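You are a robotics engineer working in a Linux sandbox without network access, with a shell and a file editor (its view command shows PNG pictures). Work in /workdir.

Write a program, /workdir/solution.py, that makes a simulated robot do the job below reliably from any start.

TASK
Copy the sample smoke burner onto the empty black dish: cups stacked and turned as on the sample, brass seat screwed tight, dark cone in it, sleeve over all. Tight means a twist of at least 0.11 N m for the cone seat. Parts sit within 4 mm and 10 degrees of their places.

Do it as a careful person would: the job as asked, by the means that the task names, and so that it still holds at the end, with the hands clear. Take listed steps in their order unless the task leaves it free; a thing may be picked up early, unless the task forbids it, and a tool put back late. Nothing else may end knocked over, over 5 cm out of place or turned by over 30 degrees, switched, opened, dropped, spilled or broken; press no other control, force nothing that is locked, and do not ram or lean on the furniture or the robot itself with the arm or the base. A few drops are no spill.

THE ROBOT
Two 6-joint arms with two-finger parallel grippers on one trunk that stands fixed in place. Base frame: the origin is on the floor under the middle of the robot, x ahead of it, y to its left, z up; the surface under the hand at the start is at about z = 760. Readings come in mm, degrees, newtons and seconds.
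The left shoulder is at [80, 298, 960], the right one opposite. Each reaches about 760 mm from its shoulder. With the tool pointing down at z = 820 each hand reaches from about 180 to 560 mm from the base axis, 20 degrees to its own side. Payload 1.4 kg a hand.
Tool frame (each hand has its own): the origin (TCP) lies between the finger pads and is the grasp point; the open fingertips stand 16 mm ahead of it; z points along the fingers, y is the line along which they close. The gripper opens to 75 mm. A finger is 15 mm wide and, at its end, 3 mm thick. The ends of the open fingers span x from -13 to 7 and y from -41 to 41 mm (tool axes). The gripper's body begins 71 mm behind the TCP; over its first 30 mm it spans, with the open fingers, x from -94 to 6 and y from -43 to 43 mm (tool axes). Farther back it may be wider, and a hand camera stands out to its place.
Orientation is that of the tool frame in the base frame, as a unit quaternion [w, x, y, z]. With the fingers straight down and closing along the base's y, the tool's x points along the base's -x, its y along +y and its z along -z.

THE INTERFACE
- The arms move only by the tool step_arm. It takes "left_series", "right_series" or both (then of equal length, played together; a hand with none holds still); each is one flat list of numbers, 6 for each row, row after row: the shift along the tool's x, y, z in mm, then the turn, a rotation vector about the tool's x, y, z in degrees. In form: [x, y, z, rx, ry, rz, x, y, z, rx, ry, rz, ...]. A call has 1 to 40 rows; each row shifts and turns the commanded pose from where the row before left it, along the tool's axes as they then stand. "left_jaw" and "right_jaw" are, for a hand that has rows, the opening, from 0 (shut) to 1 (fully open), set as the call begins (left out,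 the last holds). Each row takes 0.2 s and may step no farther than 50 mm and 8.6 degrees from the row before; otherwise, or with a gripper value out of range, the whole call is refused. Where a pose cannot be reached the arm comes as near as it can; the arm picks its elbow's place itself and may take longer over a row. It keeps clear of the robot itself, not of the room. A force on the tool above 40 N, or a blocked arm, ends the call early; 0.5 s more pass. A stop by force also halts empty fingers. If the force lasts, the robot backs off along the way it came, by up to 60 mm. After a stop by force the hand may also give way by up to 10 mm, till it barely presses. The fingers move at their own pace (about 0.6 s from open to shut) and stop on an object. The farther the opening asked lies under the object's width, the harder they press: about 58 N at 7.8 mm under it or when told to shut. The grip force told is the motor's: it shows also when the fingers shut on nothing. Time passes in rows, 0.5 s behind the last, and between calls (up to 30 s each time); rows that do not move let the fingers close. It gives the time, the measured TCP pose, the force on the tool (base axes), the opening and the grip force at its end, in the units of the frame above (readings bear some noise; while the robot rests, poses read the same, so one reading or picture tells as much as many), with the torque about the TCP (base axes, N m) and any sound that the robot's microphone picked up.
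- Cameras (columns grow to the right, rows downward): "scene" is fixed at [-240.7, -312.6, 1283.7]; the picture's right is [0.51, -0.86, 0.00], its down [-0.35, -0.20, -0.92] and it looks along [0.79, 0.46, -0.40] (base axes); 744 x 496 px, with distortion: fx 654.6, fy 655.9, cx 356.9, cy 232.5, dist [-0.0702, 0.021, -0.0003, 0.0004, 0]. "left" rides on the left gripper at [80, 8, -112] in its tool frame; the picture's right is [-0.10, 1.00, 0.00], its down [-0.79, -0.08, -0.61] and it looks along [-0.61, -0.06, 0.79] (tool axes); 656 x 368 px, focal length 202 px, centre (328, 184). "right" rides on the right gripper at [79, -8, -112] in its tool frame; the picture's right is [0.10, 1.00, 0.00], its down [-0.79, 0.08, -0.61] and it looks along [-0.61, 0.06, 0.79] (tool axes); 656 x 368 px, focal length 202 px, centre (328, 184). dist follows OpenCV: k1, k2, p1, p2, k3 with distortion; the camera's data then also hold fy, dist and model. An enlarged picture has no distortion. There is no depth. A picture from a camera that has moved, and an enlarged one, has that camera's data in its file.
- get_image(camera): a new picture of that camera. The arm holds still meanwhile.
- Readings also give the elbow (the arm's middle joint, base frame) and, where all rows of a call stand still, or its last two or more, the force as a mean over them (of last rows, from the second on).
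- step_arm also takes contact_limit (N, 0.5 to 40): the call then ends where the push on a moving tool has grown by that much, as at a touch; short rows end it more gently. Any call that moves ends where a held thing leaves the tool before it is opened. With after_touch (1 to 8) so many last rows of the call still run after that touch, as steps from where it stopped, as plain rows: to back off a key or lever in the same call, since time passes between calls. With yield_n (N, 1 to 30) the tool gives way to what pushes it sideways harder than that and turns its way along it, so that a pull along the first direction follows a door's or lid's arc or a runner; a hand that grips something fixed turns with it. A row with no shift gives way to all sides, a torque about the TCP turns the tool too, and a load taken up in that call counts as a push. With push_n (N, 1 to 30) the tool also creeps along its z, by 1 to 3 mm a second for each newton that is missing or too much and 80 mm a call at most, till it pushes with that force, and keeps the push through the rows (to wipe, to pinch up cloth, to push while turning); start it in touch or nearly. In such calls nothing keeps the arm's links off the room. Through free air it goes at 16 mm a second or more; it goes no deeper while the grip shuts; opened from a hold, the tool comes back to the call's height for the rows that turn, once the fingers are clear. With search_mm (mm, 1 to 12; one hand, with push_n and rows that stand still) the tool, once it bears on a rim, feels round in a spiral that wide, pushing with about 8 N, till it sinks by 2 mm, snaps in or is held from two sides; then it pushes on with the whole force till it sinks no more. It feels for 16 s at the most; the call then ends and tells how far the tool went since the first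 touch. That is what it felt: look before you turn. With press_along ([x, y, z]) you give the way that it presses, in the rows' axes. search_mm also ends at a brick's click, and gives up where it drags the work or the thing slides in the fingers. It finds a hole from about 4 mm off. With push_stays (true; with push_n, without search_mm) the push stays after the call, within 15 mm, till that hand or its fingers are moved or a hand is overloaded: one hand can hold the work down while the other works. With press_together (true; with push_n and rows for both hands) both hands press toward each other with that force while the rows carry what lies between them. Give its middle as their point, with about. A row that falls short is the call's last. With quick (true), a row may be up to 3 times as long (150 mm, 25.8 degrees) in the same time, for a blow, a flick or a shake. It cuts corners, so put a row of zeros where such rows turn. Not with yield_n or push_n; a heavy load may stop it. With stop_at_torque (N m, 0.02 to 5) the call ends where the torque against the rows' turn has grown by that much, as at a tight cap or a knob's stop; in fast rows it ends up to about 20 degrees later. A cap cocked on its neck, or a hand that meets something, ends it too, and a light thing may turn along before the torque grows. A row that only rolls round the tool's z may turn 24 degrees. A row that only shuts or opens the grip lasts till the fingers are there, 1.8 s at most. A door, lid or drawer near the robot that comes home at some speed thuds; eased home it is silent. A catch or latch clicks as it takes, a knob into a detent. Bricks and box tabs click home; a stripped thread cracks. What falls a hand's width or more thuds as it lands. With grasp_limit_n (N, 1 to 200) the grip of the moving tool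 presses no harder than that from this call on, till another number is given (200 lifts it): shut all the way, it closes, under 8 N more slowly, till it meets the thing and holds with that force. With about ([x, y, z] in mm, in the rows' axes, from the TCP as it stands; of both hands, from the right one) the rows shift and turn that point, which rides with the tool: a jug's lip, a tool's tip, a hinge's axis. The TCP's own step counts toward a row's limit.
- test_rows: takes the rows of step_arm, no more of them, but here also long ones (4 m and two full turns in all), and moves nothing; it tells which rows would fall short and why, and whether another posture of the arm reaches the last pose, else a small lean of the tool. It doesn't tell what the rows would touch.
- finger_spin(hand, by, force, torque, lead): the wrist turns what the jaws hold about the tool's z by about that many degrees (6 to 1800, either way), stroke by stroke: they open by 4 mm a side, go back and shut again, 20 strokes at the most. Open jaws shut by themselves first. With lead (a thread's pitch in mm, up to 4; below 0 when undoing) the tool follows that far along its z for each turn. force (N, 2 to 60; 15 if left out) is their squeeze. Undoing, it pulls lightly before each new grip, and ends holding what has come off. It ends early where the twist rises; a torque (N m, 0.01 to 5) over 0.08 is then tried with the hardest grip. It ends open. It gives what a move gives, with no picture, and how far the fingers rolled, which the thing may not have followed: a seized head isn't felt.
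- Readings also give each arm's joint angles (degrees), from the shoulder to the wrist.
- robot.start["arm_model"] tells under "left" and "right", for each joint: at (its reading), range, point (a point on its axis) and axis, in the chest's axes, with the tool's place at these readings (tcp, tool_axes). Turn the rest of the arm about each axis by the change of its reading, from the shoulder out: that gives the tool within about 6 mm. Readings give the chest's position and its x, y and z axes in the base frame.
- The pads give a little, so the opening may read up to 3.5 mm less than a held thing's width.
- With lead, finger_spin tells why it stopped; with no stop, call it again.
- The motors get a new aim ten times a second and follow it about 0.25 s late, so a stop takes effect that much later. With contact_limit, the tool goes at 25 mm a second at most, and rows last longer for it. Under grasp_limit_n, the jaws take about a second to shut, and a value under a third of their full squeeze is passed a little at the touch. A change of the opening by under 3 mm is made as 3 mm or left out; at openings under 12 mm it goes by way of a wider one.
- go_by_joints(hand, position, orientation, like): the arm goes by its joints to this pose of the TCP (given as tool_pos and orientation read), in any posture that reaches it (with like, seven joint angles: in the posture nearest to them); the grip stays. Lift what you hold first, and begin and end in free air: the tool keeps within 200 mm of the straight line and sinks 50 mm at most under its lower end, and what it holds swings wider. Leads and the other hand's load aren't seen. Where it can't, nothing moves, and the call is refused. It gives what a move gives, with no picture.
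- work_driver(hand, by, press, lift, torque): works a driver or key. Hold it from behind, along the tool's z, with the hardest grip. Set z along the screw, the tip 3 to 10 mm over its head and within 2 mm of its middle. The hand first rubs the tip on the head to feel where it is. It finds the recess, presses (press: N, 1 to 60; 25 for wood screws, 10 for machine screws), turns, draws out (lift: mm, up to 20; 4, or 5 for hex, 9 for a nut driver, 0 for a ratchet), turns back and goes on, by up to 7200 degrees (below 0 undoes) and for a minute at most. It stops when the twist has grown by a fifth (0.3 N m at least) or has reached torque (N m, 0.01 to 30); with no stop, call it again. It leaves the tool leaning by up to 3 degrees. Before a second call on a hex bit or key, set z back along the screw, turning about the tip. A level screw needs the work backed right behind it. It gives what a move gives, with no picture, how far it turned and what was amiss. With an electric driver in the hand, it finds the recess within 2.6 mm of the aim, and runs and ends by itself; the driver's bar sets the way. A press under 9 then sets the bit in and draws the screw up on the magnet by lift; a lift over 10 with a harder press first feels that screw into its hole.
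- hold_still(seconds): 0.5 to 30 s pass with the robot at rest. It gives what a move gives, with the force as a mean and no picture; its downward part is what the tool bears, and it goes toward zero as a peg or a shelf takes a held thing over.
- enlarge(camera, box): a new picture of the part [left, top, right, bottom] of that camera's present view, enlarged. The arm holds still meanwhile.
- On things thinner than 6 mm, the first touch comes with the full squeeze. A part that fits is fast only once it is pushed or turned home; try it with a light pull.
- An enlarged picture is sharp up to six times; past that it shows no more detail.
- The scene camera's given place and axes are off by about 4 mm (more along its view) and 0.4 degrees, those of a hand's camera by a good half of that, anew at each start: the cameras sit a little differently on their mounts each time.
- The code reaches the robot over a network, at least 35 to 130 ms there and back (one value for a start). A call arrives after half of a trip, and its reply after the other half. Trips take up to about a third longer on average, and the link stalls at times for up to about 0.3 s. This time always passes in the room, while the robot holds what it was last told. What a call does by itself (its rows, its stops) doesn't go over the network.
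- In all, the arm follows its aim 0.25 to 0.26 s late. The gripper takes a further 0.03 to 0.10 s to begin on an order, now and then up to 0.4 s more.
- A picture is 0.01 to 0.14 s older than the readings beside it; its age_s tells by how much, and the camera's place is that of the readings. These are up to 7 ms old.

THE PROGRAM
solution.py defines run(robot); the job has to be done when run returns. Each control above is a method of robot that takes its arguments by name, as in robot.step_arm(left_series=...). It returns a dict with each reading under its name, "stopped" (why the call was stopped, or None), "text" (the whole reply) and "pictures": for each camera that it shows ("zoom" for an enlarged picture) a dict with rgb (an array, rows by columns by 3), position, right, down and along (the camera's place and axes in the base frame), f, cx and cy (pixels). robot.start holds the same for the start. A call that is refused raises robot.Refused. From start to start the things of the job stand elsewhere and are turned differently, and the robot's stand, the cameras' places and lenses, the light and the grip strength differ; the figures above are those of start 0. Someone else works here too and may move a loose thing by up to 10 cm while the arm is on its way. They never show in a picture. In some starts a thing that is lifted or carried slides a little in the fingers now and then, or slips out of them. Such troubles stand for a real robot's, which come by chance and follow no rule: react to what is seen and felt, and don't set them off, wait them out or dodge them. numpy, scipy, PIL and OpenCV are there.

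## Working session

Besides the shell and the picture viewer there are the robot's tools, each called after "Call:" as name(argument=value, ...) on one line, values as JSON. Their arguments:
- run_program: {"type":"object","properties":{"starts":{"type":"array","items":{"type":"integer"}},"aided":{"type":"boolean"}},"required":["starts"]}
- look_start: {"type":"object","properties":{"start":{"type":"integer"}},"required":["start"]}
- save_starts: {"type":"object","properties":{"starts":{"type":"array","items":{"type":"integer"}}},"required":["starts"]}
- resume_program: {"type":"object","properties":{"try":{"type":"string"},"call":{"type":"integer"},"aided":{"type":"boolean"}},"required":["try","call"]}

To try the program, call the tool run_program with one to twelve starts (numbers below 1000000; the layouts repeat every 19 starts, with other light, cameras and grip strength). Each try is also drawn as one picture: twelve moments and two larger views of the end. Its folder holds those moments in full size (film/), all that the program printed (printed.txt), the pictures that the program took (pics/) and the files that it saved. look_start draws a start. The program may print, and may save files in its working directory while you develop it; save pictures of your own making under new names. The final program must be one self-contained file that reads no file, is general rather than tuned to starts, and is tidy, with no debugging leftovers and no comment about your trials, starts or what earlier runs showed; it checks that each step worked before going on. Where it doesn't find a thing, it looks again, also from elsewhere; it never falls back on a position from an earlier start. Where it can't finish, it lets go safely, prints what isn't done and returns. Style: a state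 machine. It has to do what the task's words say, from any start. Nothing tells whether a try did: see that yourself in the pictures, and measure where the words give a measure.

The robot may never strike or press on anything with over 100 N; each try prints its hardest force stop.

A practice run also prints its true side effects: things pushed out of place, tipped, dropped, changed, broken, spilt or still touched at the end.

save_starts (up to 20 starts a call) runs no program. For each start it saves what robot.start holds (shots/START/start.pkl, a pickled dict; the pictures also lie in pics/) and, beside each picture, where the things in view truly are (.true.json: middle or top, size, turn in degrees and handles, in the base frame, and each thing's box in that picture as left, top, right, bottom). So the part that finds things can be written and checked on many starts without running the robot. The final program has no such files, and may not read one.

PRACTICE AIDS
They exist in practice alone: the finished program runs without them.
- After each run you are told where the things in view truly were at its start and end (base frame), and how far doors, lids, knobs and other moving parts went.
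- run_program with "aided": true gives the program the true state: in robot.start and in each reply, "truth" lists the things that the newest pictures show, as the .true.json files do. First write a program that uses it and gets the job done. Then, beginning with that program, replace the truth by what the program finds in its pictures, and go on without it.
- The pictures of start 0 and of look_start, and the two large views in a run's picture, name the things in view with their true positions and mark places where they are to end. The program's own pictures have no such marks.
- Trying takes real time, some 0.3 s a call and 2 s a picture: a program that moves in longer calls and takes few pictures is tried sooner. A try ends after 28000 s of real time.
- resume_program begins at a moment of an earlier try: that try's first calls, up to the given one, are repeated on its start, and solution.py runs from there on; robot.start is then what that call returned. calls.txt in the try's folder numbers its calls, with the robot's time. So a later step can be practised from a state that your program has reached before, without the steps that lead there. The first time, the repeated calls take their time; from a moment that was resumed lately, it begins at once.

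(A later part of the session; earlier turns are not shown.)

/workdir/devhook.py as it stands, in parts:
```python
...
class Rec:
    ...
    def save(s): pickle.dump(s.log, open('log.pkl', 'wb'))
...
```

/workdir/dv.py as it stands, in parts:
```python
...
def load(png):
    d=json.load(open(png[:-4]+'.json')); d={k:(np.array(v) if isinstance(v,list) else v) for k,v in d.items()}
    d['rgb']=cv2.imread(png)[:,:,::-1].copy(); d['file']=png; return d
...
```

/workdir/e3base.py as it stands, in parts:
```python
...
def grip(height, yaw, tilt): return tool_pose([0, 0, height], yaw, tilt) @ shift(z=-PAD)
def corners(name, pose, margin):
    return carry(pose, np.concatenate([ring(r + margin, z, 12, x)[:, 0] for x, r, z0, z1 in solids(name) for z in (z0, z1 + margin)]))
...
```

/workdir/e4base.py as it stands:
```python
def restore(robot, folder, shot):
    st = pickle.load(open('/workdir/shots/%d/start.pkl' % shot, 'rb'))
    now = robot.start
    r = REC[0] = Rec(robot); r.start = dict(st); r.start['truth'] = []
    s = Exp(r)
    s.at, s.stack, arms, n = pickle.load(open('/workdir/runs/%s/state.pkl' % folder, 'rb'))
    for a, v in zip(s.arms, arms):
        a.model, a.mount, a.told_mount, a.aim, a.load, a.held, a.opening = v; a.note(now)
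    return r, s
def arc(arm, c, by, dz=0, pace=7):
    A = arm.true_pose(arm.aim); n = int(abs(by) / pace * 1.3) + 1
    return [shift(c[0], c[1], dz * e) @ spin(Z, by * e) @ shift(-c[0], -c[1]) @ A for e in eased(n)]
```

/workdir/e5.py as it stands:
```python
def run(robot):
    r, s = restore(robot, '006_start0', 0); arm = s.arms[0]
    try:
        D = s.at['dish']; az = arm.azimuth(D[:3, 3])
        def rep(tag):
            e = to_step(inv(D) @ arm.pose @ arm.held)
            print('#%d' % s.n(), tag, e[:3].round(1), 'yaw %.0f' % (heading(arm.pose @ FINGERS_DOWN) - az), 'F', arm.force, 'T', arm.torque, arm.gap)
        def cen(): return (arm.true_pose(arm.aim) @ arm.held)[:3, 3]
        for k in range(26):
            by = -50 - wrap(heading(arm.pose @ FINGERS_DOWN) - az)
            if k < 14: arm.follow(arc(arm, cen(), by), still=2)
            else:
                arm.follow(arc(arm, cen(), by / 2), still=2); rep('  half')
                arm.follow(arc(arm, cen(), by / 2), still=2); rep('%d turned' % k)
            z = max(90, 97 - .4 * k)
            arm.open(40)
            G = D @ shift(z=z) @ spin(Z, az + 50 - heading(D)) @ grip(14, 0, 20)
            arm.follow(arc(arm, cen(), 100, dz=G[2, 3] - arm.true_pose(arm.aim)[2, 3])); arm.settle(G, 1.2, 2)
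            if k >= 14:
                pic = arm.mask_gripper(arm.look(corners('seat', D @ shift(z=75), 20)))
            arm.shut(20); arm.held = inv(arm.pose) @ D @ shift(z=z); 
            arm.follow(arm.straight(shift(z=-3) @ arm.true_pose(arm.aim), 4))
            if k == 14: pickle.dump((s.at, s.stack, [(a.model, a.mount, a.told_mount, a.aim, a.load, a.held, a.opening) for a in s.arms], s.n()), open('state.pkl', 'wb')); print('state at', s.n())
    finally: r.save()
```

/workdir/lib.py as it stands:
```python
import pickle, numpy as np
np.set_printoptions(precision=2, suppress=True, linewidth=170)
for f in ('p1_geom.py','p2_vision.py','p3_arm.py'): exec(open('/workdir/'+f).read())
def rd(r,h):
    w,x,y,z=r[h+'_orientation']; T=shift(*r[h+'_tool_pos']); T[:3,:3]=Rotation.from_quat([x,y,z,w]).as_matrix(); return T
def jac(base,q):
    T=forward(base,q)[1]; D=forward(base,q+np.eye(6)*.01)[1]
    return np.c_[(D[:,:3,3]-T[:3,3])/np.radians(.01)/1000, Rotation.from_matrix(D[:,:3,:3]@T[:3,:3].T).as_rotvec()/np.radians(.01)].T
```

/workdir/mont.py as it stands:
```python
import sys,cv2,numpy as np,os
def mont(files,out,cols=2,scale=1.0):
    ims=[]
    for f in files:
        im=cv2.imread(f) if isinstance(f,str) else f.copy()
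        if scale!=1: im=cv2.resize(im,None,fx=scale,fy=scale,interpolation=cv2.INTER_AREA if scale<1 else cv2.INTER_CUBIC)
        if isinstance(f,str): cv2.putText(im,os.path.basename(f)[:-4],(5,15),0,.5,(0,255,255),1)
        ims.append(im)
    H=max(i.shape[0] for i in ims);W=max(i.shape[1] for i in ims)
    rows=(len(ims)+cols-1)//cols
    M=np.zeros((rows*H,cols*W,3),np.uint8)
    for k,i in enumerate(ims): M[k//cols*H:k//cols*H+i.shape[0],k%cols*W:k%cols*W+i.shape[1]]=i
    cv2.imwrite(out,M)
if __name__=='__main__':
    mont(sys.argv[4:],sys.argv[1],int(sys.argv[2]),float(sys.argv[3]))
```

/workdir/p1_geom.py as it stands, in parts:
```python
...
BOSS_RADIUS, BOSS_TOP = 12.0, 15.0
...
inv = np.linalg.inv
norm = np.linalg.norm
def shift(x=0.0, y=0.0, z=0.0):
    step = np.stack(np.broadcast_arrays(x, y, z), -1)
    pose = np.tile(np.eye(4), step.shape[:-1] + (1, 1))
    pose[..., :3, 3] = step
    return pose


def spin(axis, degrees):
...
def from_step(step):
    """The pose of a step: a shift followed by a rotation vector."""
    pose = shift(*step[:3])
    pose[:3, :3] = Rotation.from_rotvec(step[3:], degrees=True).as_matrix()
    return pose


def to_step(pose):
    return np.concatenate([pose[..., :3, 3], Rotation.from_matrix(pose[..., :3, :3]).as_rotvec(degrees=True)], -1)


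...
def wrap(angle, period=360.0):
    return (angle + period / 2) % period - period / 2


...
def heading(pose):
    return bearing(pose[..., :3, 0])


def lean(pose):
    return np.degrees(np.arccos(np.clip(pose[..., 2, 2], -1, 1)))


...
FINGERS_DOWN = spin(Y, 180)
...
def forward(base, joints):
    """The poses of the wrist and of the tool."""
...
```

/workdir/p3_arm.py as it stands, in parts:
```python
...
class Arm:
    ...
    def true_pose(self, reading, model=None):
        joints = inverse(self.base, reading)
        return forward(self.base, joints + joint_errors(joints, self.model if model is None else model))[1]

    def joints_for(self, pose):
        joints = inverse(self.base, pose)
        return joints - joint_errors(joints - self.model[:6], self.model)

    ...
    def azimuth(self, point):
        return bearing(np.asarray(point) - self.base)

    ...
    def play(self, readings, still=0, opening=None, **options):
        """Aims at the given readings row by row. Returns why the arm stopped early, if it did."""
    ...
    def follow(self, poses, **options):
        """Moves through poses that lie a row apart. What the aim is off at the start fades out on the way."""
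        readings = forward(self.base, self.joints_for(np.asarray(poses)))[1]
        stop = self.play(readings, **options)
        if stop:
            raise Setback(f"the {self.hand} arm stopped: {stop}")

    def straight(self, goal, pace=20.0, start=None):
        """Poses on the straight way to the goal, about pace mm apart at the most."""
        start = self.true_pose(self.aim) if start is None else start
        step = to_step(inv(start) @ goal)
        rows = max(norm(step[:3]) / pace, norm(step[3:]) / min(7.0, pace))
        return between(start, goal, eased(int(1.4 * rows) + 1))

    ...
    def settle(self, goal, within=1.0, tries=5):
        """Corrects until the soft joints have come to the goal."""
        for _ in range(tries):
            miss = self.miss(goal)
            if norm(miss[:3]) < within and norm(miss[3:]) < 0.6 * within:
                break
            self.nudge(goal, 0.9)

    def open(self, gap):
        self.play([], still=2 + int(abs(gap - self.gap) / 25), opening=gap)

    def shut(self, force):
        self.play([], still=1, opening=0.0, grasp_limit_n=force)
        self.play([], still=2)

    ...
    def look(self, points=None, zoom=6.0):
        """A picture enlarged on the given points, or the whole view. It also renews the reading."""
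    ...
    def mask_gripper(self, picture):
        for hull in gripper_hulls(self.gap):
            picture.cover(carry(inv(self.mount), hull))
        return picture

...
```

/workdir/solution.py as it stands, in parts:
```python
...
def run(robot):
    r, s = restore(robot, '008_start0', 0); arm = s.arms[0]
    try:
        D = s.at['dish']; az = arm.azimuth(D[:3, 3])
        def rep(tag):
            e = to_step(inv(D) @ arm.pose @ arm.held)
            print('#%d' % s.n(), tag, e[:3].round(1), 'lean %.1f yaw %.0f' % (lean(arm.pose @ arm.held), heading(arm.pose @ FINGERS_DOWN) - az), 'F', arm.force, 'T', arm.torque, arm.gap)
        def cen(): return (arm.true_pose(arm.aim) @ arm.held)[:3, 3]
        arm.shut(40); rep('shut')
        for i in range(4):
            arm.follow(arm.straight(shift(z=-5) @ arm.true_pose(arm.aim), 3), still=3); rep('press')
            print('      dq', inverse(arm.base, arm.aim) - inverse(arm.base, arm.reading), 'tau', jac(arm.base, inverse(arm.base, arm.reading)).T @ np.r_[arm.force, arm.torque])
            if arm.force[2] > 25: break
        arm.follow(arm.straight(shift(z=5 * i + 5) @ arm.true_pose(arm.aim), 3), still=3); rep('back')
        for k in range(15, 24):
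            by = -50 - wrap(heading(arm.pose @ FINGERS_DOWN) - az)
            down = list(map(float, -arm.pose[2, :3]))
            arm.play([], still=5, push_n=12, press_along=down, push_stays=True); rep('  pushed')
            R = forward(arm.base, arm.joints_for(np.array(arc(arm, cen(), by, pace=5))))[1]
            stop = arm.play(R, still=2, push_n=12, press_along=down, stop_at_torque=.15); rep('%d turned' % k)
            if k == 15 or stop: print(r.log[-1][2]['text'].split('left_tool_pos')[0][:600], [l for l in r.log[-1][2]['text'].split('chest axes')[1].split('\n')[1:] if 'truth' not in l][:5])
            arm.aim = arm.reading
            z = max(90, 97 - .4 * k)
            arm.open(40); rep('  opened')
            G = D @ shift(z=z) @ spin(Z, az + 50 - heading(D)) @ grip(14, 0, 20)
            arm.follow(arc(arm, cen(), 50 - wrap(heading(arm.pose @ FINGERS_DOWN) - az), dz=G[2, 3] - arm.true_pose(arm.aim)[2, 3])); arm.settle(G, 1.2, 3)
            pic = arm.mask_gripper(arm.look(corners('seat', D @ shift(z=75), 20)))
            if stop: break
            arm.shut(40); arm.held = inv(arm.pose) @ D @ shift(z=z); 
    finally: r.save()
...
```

Call:
resume_program(try="008_start0", call=334, aided=false)

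```text
start 0: the program ran to its end; ended at 516 s after 25 calls; force stops 0; side effects: none; picture: runs/009_start0/film.png
truly, at the start (base frame, mm): burner dish middle [485.0, 90.0, 809.0], turned -92.0 degrees; large leaf cup middle [371.0, 37.0, 772.0], turned -99.0 degrees; medium leaf cup middle [354.0, 214.0, 772.0], turned 179.0 degrees; small leaf cup middle [359.0, 115.0, 772.0], turned -174.0 degrees; backflow cone middle [357.0, 298.0, 776.0], turned -98.0 degrees; wind sleeve middle [510.0, -60.0, 830.0], turned 90.0 degrees; cone seat middle [369.0, -39.0, 769.0], turned -44.0 degrees; sample burner middle [482.0, 266.0, 846.0], turned -103.0 degrees; incense cone middle [628.0, -156.0, 783.0], turned -150.0 degrees; incense cone middle [630.0, -137.0, 783.0], turned -110.0 degrees; incense cone middle [648.0, -158.0, 783.0], turned 50.0 degrees; incense cone middle [632.0, -118.0, 783.0], turned -70.0 degrees; incense cone middle [682.0, -383.0, 782.0], turned 30.0 degrees; incense cone middle [649.0, -139.0, 783.0], turned 90.0 degrees; tub lid middle [660.0, -130.0, 817.0], turned 85.0 degrees; incense cone middle [667.0, -160.0, 783.0], turned -110.0 degrees
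truly, at the end (base frame, mm): burner dish middle [468.0, 89.0, 809.0], turned -74.0 degrees; large leaf cup middle [473.0, 70.0, 790.0], turned -74.0 degrees; medium leaf cup middle [451.0, 85.0, 814.0], turned -167.0 degrees; small leaf cup middle [463.0, 103.0, 838.0], turned 111.0 degrees; backflow cone middle [357.0, 298.0, 776.0], turned -98.0 degrees; wind sleeve middle [510.0, -60.0, 830.0], turned 90.0 degrees; cone seat middle [468.0, 89.0, 861.0], turned -77.0 degrees; sample burner middle [482.0, 266.0, 846.0], turned -103.0 degrees; broken cone middle [649.0, 59.0, 781.0], turned 140.0 degrees; reject bowl middle [655.0, 50.0, 794.0], turned 90.0 degrees; broken cone middle [659.0, 40.0, 779.0], turned 90.0 degrees; incense cone middle [634.0, -98.0, 783.0], turned -30.0 degrees; incense cone middle [653.0, -100.0, 783.0], turned 170.0 degrees; incense cone middle [632.0, -118.0, 783.0], turned -70.0 degrees; incense cone middle [651.0, -119.0, 783.0], turned 130.0 degrees; incense cone middle [672.0, -102.0, 783.0], turned 10.0 degrees
#2 shut [ 0.8 -0.4 91.3] lean 0.0 yaw 50 F [-2.5  1.3  0.2] T [-0.14 -0.02 -0.04] 27.9
#3 press [ 0.5 -0.1 91. ] lean 0.1 yaw 50 F [ 2.1 -0.1  3.3] T [-0.04  0.07  0.  ] 27.9
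      dq [ 0.01 -0.29  1.2  -0.45  0.09  0.01] tau [ 0.41 -1.61 -1.42 -0.52  0.11  0.05]
#4 press [ 0.7 -0.1 90.8] lean 0.2 yaw 50 F [ 4.2 -2.5  5. ] T [-0.02  0.08  0.04] 27.9
      dq [ 0.06  0.    1.81 -1.26  0.01 -0.02] tau [-0.12 -2.6  -2.71 -1.29 -0.04  0.21]
#5 press [ 0.8  0.2 90.2] lean 0.5 yaw 50 F [ 0.7 -0.9  7.9] T [0.03 0.15 0.02] 27.9
      dq [ 0.05  0.53  1.89 -1.53  0.04  0.01] tau [-0.21 -3.53 -2.38 -0.37 -0.04  0.05]
#6 press [ 0.8  0.4 89.9] lean 0.8 yaw 50 F [ 0.4 -0.6  8.2] T [-0.01  0.07 -0.01] 27.9
      dq [ 0.13  1.04  2.08 -1.95 -0.18  0.11] tau [-0.18 -3.72 -2.45 -0.38 -0.01  0.03]
#7 back [ 0.4  0.4 91.1] lean 0.2 yaw 50 F [-3.5  0.5  0.5] T [-0.14 -0.12  0.  ] 27.9
#8   pushed [-0.3  0.7 90. ] lean 0.5 yaw 50 F [ 2.4 -2.   8.7] T [0.07 0.06 0.03] 27.9
#9 15 turned [ 3.3  1.1 86.8] lean 2.6 yaw -49 F [-2.2  2.7 15.4] T [0.15 0.28 0.02] 27.8
clock: 485.3
 []
#10   opened [ 3.   0.8 88.4] lean 2.7 yaw -49 F [-0.9  0.4  0.4] T [-0.01  0.06 -0.02] 39.8
#18   pushed [ 2.3  5.5 75.2] lean 1.5 yaw 51 F [-0.3 -0.5  1.9] T [-0.01  0.08 -0.01] 0.0
   #19 [] stopped in row 16 (left hand): the torque grew by the amount asked; the commanded pose is now the measured one
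#19 16 turned [33.3 26.9 26. ] lean 7.8 yaw -7 F [ 1.9 -0.8  0.1] T [-0.06  0.01 -0.05] 0.0
clock: 507.5
 ['stopped in row 16 (left hand): the torque grew by the amount asked; the commanded pose is now the measured one']
#20   opened [32.5 27.  25.6] lean 7.6 yaw -7 F [0.  0.1 0.4] T [-0.09  0.01 -0.01] 40.0
```

```bash
cd /workdir && cat > t9.py <<'E'
from lib import *
import sys
L=pickle.load(open('runs/%s/log.pkl'%sys.argv[1],'rb')); h=sys.argv[4] if len(sys.argv)>4 else 'left'
for i in range(int(sys.argv[2]),min(len(L),int(sys.argv[3]))):
    n,k,r=L[i]
    if n!='step_arm': print(i,n); continue
    if h+'_series' not in k: print(i,'other'); continue
    T=rd(r,h); rows=np.reshape(k[h+'_series'],(-1,6)); M=np.eye(4)
    for row in rows: M=M@from_step(row)
    print(i,len(rows),{a:b for a,b in k.items() if 'series' not in a and 'along' not in a},'cmd',(T[:3,:3]@M[:3,3]).round(1),'pos',T[:3,3],'yaw %.1f'%heading(T@FINGERS_DOWN),'F',r[h+'_ft_force'],'gap',r[h+'_finger_gap'],r['clock'],[x for x in r if ' ' in x and 'joint' not in x and 'chest' not in x])
E
python3 t9.py 009_start0 7 20; ls runs/009_start0/pics runs/009_start0/film
```

```text
7 13 {} cmd [-0.4  0.2 20.1] pos [484.   86.5 879.9] yaw 23.4 F [-3.5, 0.5, 0.5] gap 27.9 477.3 ['left_mean force', 'right_mean force']
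8 5 {'push_n': 12, 'push_stays': True} cmd [0. 0. 0.] pos [484.2  87.1 878.8] yaw 23.5 F [2.4, -2.0, 8.7] gap 27.9 478.9 ['left_mean force', 'left_still pressing with', 'right_mean force']
9 29 {'push_n': 12, 'stop_at_torque': 0.15} cmd [ 3.2 -2.7  0.7] pos [486.4  87.7 875.9] yaw -77.2 F [-2.2, 2.7, 15.4] gap 27.8 485.3 ['left_mean force', 'right_mean force']
10 2 {'left_jaw': 0.5333333333333333} cmd [0. 0. 0.] pos [486.   88.  877.5] yaw -77.2 F [-0.9, 0.4, 0.4] gap 39.8 486.9 ['left_mean force', 'right_mean force']
11 19 {} cmd [ 5.4 -1.4  4.9] pos [492.2  90.3 846.1] yaw 21.6 F [-1.7, 3.8, 0.2] gap 39.9 491.3 []
12 9 {} cmd [-8.9 -0.8 32. ] pos [472.9  85.1 864.4] yaw 22.7 F [0.0, 0.4, -1.3] gap 39.8 493.7 []
13 5 {} cmd [ 7.6  1.7 15.1] pos [477.   85.7 880.4] yaw 22.4 F [7.1, -3.0, 1.8] gap 39.9 495.3 []
14 2 {} cmd [5.2 1.1 0.5] pos [481.7  87.8 881.5] yaw 23.2 F [2.0, -0.4, 0.3] gap 39.9 496.3 []
15 enlarge
16 1 {'grasp_limit_n': 40, 'left_jaw': 0.0} cmd [0. 0. 0.] pos [486.   85.8 885.2] yaw 23.4 F [1.2, -1.2, 0.4] gap 0.0 498.4 ['left_mean force', 'right_mean force']
17 2 {} cmd [0. 0. 0.] pos [485.9  85.8 885.2] yaw 23.4 F [1.4, -0.3, -0.8] gap 0.0 499.4 ['left_mean force', 'right_mean force']
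18 5 {'push_n': 12, 'push_stays': True} cmd [0. 0. 0.] pos [490.9  83.6 869.5] yaw 24.1 F [-0.3, -0.5, 1.9] gap 0.0 501.0 ['left_mean force', 'left_still pressing with', 'right_mean force']
19 29 {'push_n': 12, 'stop_at_torque': 0.15} cmd [2.4 0.8 0.5] pos [509.5  56.3 820.8] yaw -34.2 F [1.9, -0.8, 0.1] gap 0.0 507.5 ['stopped in row 16 (left hand)']
runs/009_start0/film:
00_235s.png
01_249s.png
02_277s.png
03_293s.png
04_308s.png
05_345s.png
06_367s.png
07_408s.png
08_430s.png
09_455s.png
10_512s.png
11_516s.png

runs/009_start0/pics:
394_zoom.json
394_zoom.png
405_zoom.json
405_zoom.png
```

```bash
cd /workdir
cat > e6.py <<'E'
def run(robot):
    r, s = restore(robot, '008_start0', 0); arm = s.arms[0]
    try:
        D = s.at['dish']; az = arm.azimuth(D[:3, 3])
        def rep(tag):
            e = to_step(inv(D) @ arm.pose @ arm.held)
            print('#%d' % s.n(), tag, e[:3].round(1), 'lean %.1f yaw %.1f' % (lean(arm.pose @ arm.held), heading(arm.pose @ FINGERS_DOWN) - az), 'F', arm.force, 'T', arm.torque, arm.gap)
        def cen(): return (arm.true_pose(arm.aim) @ arm.held)[:3, 3]
        def press(d): arm.follow(arm.straight(shift(z=-d) @ arm.true_pose(arm.aim), 8), still=2)
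        arm.shut(60); rep('shut')
        for k in range(15, 25):
            by = -50 - wrap(heading(arm.pose @ FINGERS_DOWN) - az)
            press(28); 
            R = forward(arm.base, arm.joints_for(np.array(arc(arm, cen(), by, pace=5))))[1]
            stop = arm.play(R, still=2, stop_at_torque=.12); rep('%d turned' % k)
            if stop:
                press(28); rep(' pressed')
                for i in range(7):
                    arm.follow(arc(arm, cen(), -2), still=3); rep('  twist')
                arm.follow(arc(arm, cen(), wrap(heading(arm.pose @ FINGERS_DOWN) - heading(arm.true_pose(arm.aim) @ FINGERS_DOWN))), still=3); rep('  relaxed')
            press(-28)
            z = max(90, 97 - .4 * k)
            arm.open(40)
            G = D @ shift(z=z) @ spin(Z, az + 50 - heading(D)) @ grip(14, 0, 20)
            arm.follow(arc(arm, cen(), 50 - wrap(heading(arm.pose @ FINGERS_DOWN) - az), dz=G[2, 3] - arm.true_pose(arm.aim)[2, 3])); arm.settle(G, 1.2, 3)
            pic = arm.mask_gripper(arm.look(corners('seat', D @ shift(z=75), 20)))
            if stop: break
            arm.shut(60); arm.held = inv(arm.pose) @ D @ shift(z=z); 
        pickle.dump((s.at, s.stack, [(a.model, a.mount, a.told_mount, a.aim, a.load, a.held, a.opening) for a in s.arms], s.n()), open('state.pkl', 'wb')); print('state at', s.n())
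    finally: r.save()
E
cat p1_geom.py p2_vision.py p3_arm.py devhook.py e3base.py e4base.py e6.py > solution.py
```

```text
(no output)
```

Call:
resume_program(try="008_start0", call=334)

```text
start 0: the program ran to its end; ended at 632 s after 82 calls; force stops 0; side effects: none; picture: runs/010_start0/film.png
truly, at the start (base frame, mm): burner dish middle [485.0, 90.0, 809.0], turned -92.0 degrees; large leaf cup middle [371.0, 37.0, 772.0], turned -99.0 degrees; medium leaf cup middle [354.0, 214.0, 772.0], turned 179.0 degrees; small leaf cup middle [359.0, 115.0, 772.0], turned -174.0 degrees; backflow cone middle [357.0, 298.0, 776.0], turned -98.0 degrees; wind sleeve middle [510.0, -60.0, 830.0], turned 90.0 degrees; cone seat middle [369.0, -39.0, 769.0], turned -44.0 degrees; sample burner middle [482.0, 266.0, 846.0], turned -103.0 degrees; incense cone middle [628.0, -156.0, 783.0], turned -150.0 degrees; incense cone middle [630.0, -137.0, 783.0], turned -110.0 degrees; incense cone middle [648.0, -158.0, 783.0], turned 50.0 degrees; incense cone middle [632.0, -118.0, 783.0], turned -70.0 degrees; incense cone middle [682.0, -383.0, 782.0], turned 30.0 degrees; incense cone middle [649.0, -139.0, 783.0], turned 90.0 degrees; tub lid middle [660.0, -130.0, 817.0], turned 85.0 degrees; incense cone middle [667.0, -160.0, 783.0], turned -110.0 degrees
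truly, at the end (base frame, mm): burner dish middle [482.0, 91.0, 809.0], turned -93.0 degrees; large leaf cup middle [481.0, 71.0, 790.0], turned -92.0 degrees; medium leaf cup middle [465.0, 91.0, 814.0], turned 177.0 degrees; small leaf cup middle [483.0, 105.0, 838.0], turned 88.0 degrees; backflow cone middle [357.0, 298.0, 776.0], turned -98.0 degrees; wind sleeve middle [510.0, -60.0, 830.0], turned 90.0 degrees; cone seat middle [482.0, 91.0, 859.0], turned 29.0 degrees; sample burner middle [482.0, 266.0, 846.0], turned -103.0 degrees; broken cone middle [649.0, 59.0, 781.0], turned 140.0 degrees; reject bowl middle [655.0, 50.0, 794.0], turned 90.0 degrees; broken cone middle [659.0, 40.0, 779.0], turned 90.0 degrees; incense cone middle [634.0, -98.0, 783.0], turned -30.0 degrees; incense cone middle [653.0, -100.0, 783.0], turned 170.0 degrees; incense cone middle [632.0, -118.0, 783.0], turned -70.0 degrees; incense cone middle [651.0, -119.0, 783.0], turned 130.0 degrees; incense cone middle [672.0, -102.0, 783.0], turned 10.0 degrees
#2 shut [ 0.8 -0.4 91.3] lean 0.0 yaw 50.3 F [-0.7  0.3  0.8] T [-0.1   0.02 -0.03] 27.8
#4 15 turned [ 2.8  0.8 88.7] lean 2.1 yaw -49.2 F [-4.7  2.9  9.4] T [0.02 0.11 0.06] 27.8
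#15 16 turned [ 3.6 -4.8 88.5] lean 1.6 yaw -48.6 F [-4.4  1.   8.4] T [0.17 0.07 0.06] 27.8
#26 17 turned [ 4.3 -4.1 88.1] lean 1.3 yaw -49.0 F [-4.1  1.   9.1] T [0.07 0.09 0.01] 27.9
#35 18 turned [ 6.7 -3.6 88. ] lean 1.8 yaw -49.1 F [-4.5  1.6  7.8] T [0.02 0.1  0.08] 27.6
#44 19 turned [ 8.  -5.8 87.8] lean 1.7 yaw -49.5 F [-5.5  0.7  8.4] T [ 0.05 -0.21  0.06] 27.3
#55 20 turned [12.9 -2.1 87.9] lean 2.1 yaw -49.3 F [-5.5  1.1  6.7] T [ 0.02 -0.23  0.08] 28.1
   #66 [] stopped in row 24 (left hand): the torque grew by the amount asked; the commanded pose is now the measured one
#66 21 turned [ 6.6 -5.3 89.8] lean 1.4 yaw -43.2 F [ 1.  -0.5 -0.7] T [-0.01 -0.07 -0.06] 27.6
#67  pressed [ 7.2 -4.8 87.8] lean 2.1 yaw -43.2 F [-0.2  0.6 11.5] T [ 0.16  0.25 -0.02] 27.8
#68   twist [ 7.  -4.7 87.7] lean 2.2 yaw -43.9 F [-3.4  1.1  8.8] T [0.12 0.15 0.09] 27.8
#69   twist [ 7.1 -4.9 87.6] lean 2.2 yaw -45.4 F [-5.6  1.6  8.5] T [ 0.12 -0.12  0.18] 27.8
#70   twist [ 7.4 -5.1 87.6] lean 2.3 yaw -47.2 F [-6.   2.1  9.8] T [0.05 0.08 0.22] 27.8
#71   twist [ 7.4 -4.9 87.6] lean 2.2 yaw -49.0 F [-1.3 -0.2 10.9] T [0.05 0.33 0.24] 27.8
#72   twist [ 7.3 -5.1 87.6] lean 2.3 yaw -51.1 F [-5.3  1.5  8.4] T [0.03 0.27 0.25] 27.8
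#73   twist [ 8.2 -5.1 87.6] lean 2.5 yaw -52.9 F [-3.9  1.2  9. ] T [0.05 0.24 0.26] 27.8
#74   twist [ 8.1 -4.8 87.5] lean 2.4 yaw -54.6 F [-4.4  1.2  8.5] T [0.04 0.13 0.25] 27.8
#75   relaxed [ 8.8 -5.2 87.7] lean 2.4 yaw -54.5 F [-0.5  1.   9.7] T [ 0.04  0.16 -0.03] 27.8
state at 82
```

```bash
cd /workdir/runs/010_start0 && python3 ../../mont.py ../../v/a.png 3 0.62 $(ls pics/*zoom.png | tail -7)
```

```text
(no output)
```

View /workdir/v/a.png

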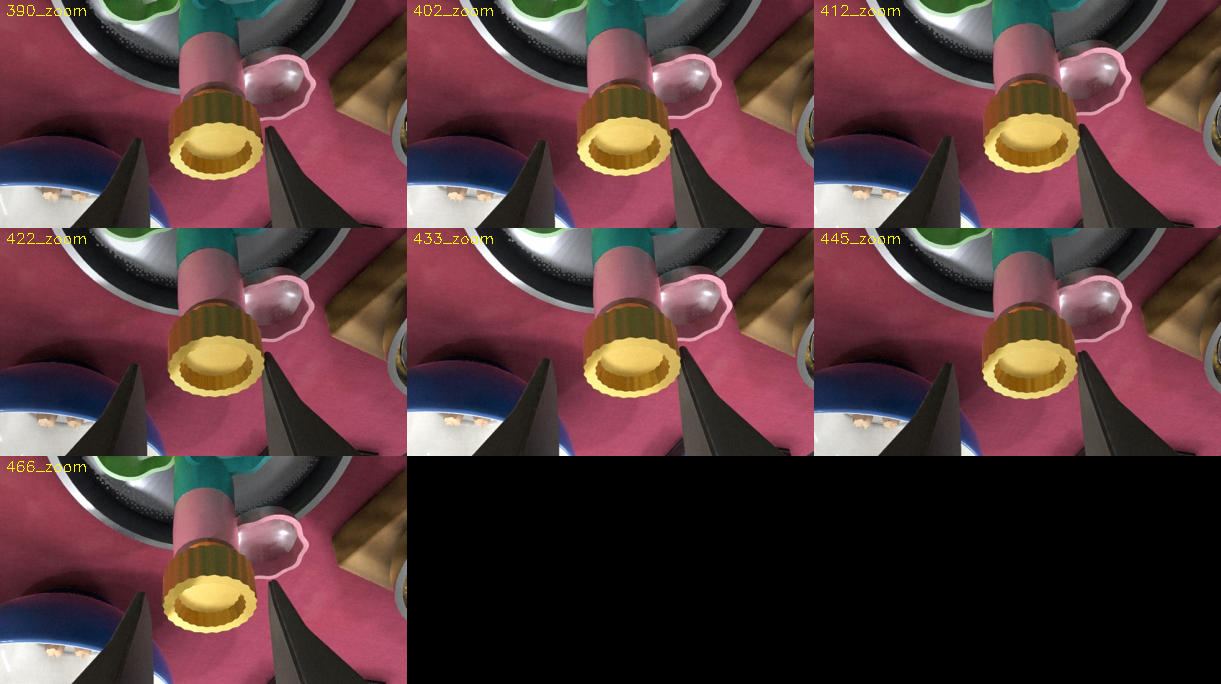

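```bash
cd /workdir
python3 - <<'E'
import json,glob,collections
seen=collections.defaultdict(list)
for s in range(19):
    d={}
    for f in glob.glob('shots/%d/pics/*.true.json'%s):
        j=json.load(open(f)); j=j['things'] if isinstance(j,dict) else j
        for t in j: d[t['name'],tuple(t['centre'])]=t
    dish=[t for (n,_),t in d.items() if n=='burner dish'][0]['centre']
    for (n,_),t in d.items(): seen[n].append((t['centre'][0]-dish[0]-max(t['size'][:2])/2,t['centre'][1]-dish[1],t['foot_top_z'][1],t['centre'][0],t['centre'][1]))
import numpy as np
for n,v in seen.items():
    v=np.array(v); print('%-22s n%3d near edge-dishx %4.0f..%4.0f dy %4.0f..%4.0f top %4.0f x %4.0f..%4.0f y %4.0f..%4.0f'%(n,len(v),v[:,0].min(),v[:,0].max(),v[:,1].min(),v[:,1].max(),v[:,2].max(),v[:,3].min(),v[:,3].max(),v[:,4].min(),v[:,4].max()))
E
python3 mont.py v/a.png 3 0.6 shots/{1,3,4,7,9,12,15,16,17}/pics/000_scene.png
```

```text
Traceback (most recent call last):
  File "<stdin>", line 9, in <module>
KeyError: 'size'
```

View /workdir/v/a.png

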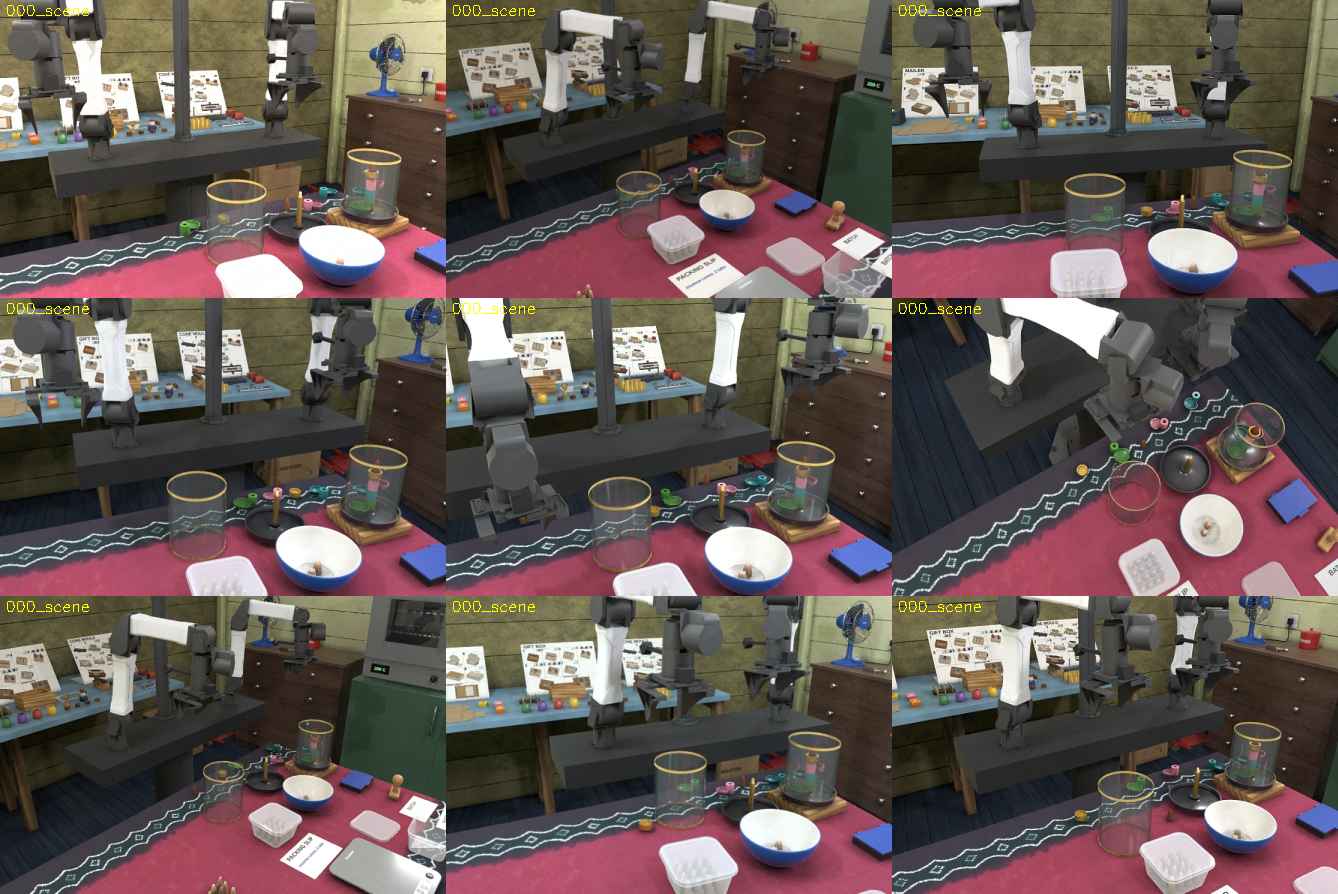

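```bash
cd /workdir && cat >> lib.py <<'E'
import json,glob
def truth(s):
    d={}
    for f in glob.glob('/workdir/shots/%d/pics/*.true.json'%s):
        j=json.load(open(f)); j=j['things'] if isinstance(j,dict) else j
        for t in j:
            if 'size' in t: d[t['name'],tuple(t['centre'])]=t
    return list(d.values())
NAMES = {'dish': 'burner dish', 'green cup': 'large leaf cup', 'teal cup': 'medium leaf cup', 'pink cup': 'small leaf cup', 'seat': 'cone seat', 'cone': 'backflow cone', 'sleeve': 'wind sleeve', 'sample': 'sample burner'}
def truepose(t):
    T = shift(*t['centre'][:2], t['foot_top_z'][0]) @ spin(Z, t['yaw'])
    if 'cup' in t['name']: T = T @ shift(-(t['size'][0] / 2 - 11.4))
    if 'sample' in t['name']: T = T @ shift(z=26)
    return T
def trueat(s):
    T={t['name']:t for t in truth(s)}
    return {n:truepose(T[k]) for n,k in NAMES.items() if k in T}
def loadshot(png):
    d=json.load(open(png[:-4]+'.json')); d['rgb']=cv2.imread(png)[:,:,::-1].copy(); return d
E
python3 - <<'E'
from lib import *
import collections
seen=collections.defaultdict(list)
for s in range(19):
    T=truth(s); dish=[t for t in T if t['name']=='burner dish'][0]; sl=[t for t in T if t['name']=='wind sleeve'][0]
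    for t in T:
        v=(np.linalg.inv(shift(*dish['centre'])@spin(Z,dish['yaw']+90))@np.r_[t['centre'],1])
        seen[t['name']].append((t['centre'][0]-dish['centre'][0]-max(t['size'][:2])/2,t['centre'][1]-dish['centre'][1],t['foot_top_z'][1],t['centre'][0],t['centre'][1]))
for n,v in seen.items():
    v=np.array(v)
    if v[:,0].min()<330 and v[:,2].max()>762 and v[:,3].max()>150: print('%-18s n%3d edge-dishx %4.0f..%4.0f dy %4.0f..%4.0f top %4.0f x %4.0f..%4.0f y %4.0f..%4.0f'%(n,len(v),v[:,0].min(),v[:,0].max(),v[:,1].min(),v[:,1].max(),v[:,2].max(),v[:,3].min(),v[:,3].max(),v[:,4].min(),v[:,4].max()))
for s in range(19):
    A=trueat(s); d=[[round(norm(A[n][:2,3]-[60,y])) for n in ('dish','sleeve')] for y in (300,-300)]
    print(s,'L',d[0],'R',d[1],end=' | ')
E
```

```text
burner dish        n 19 edge-dishx  -67.. -67 dy    0..   0 top  859 x  378.. 540 y -118.. 112
large leaf cup     n 19 edge-dishx -205..-117 dy -219.. 110 top  784 x  226.. 421 y -227..  57
medium leaf cup    n 19 edge-dishx -199..-106 dy  109.. 231 top  784 x  251.. 417 y   67.. 296
small leaf cup     n 19 edge-dishx -215.. -62 dy -320.. 156 top  784 x  210.. 440 y -383.. 206
backflow cone      n 19 edge-dishx -186..  28 dy -203.. 244 top  791 x  203.. 457 y -228.. 330
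wind sleeve        n 19 edge-dishx -128.. -28 dy -279..-149 top  900 x  330.. 547 y -332.. -60
cone seat          n 19 edge-dishx -156..  22 dy -286.. 118 top  779 x  259.. 475 y -297..  79
sample burner      n 16 edge-dishx  -78..  -6 dy  153.. 206 top  932 x  414.. 571 y   65.. 274
incense cone       n 98 edge-dishx  119.. 210 dy -542..-169 top  803 x  528.. 684 y -544..-118
tub lid            n 12 edge-dishx  102.. 124 dy -242..-191 top  821 x  560.. 660 y -280..-130
broken cone        n  8 edge-dishx  140.. 172 dy  -58.. -12 top  793 x  549.. 609 y -110..   9
reject bowl        n  7 edge-dishx   80.. 102 dy  -51.. -21 top  828 x  555.. 655 y -100..   0
ink pad            n  2 edge-dishx  167.. 183 dy  201.. 214 top  776 x  616.. 666 y  135.. 235
0 L [474, 576] R [577, 510] | 1 L [532, 645] R [583, 514] | 2 L [524, 730] R [446, 405] | 3 L [540, 712] R [515, 463] | 4 L [534, 658] R [531, 457] | 5 L [636, 777] R [513, 487] | 6 L [528, 649] R [429, 344] | 7 L [506, 629] R [458, 373] | 8 L [487, 601] R [484, 415] | 9 L [372, 525] R [522, 368] | 10 L [455, 645] R [452, 358] | 11 L [427, 536] R [472, 374] | 12 L [491, 606] R [492, 408] | 13 L [464, 571] R [523, 436] | 14 L [475, 721] R [403, 349] | 15 L [535, 685] R [506, 429] | 16 L [489, 569] R [421, 288] | 17 L [450, 634] R [505, 412] | 18 L [432, 603] R [538, 418] | 
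```

```bash
cd /workdir && python3 - <<'E'
from lib import *
import collections
# colour statistics from calibrated close-ups of run 006 and from start pictures (using truth boxes)
st=collections.defaultdict(list)
for s in range(19):
    for cam in ('left','right','scene'):
        f='shots/%d/pics/000_%s.png'%(s,cam); im=cv2.imread(f); hsv=cv2.cvtColor(im.astype(np.float32)/255,cv2.COLOR_BGR2HSV)
        j=json.load(open(f[:-4]+'.true.json')); j=j['things'] if isinstance(j,dict) else j
        for t in j:
            if t['name'] in ('cone seat','backflow cone') and cam!='scene':
                l,u,r,b=t['box']; p=hsv[(u+b)//2-1:(u+b)//2+2,(l+r)//2-1:(l+r)//2+2].reshape(-1,3)
                if len(p): st[t['name']].append((s,*np.median(p,0)))
for n,v in st.items(): print(n, ' '.join('%d:(%.0f %.2f %.2f)'%x for x in v))
ims=[]
for s in range(19):
    for cam in ('left','right'):
        f='shots/%d/pics/000_%s.png'%(s,cam); im=cv2.imread(f)
        j=json.load(open(f[:-4]+'.true.json')); j=j['things'] if isinstance(j,dict) else j
        if any(t['name']=='backflow cone' for t in j): ims.append(f)
print(ims)
from mont import mont
mont(ims[:6],'v/a.png',2,1)
E
```

```text
Traceback (most recent call last):
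  File "<stdin>", line 11, in <module>
KeyError: 'box'
```

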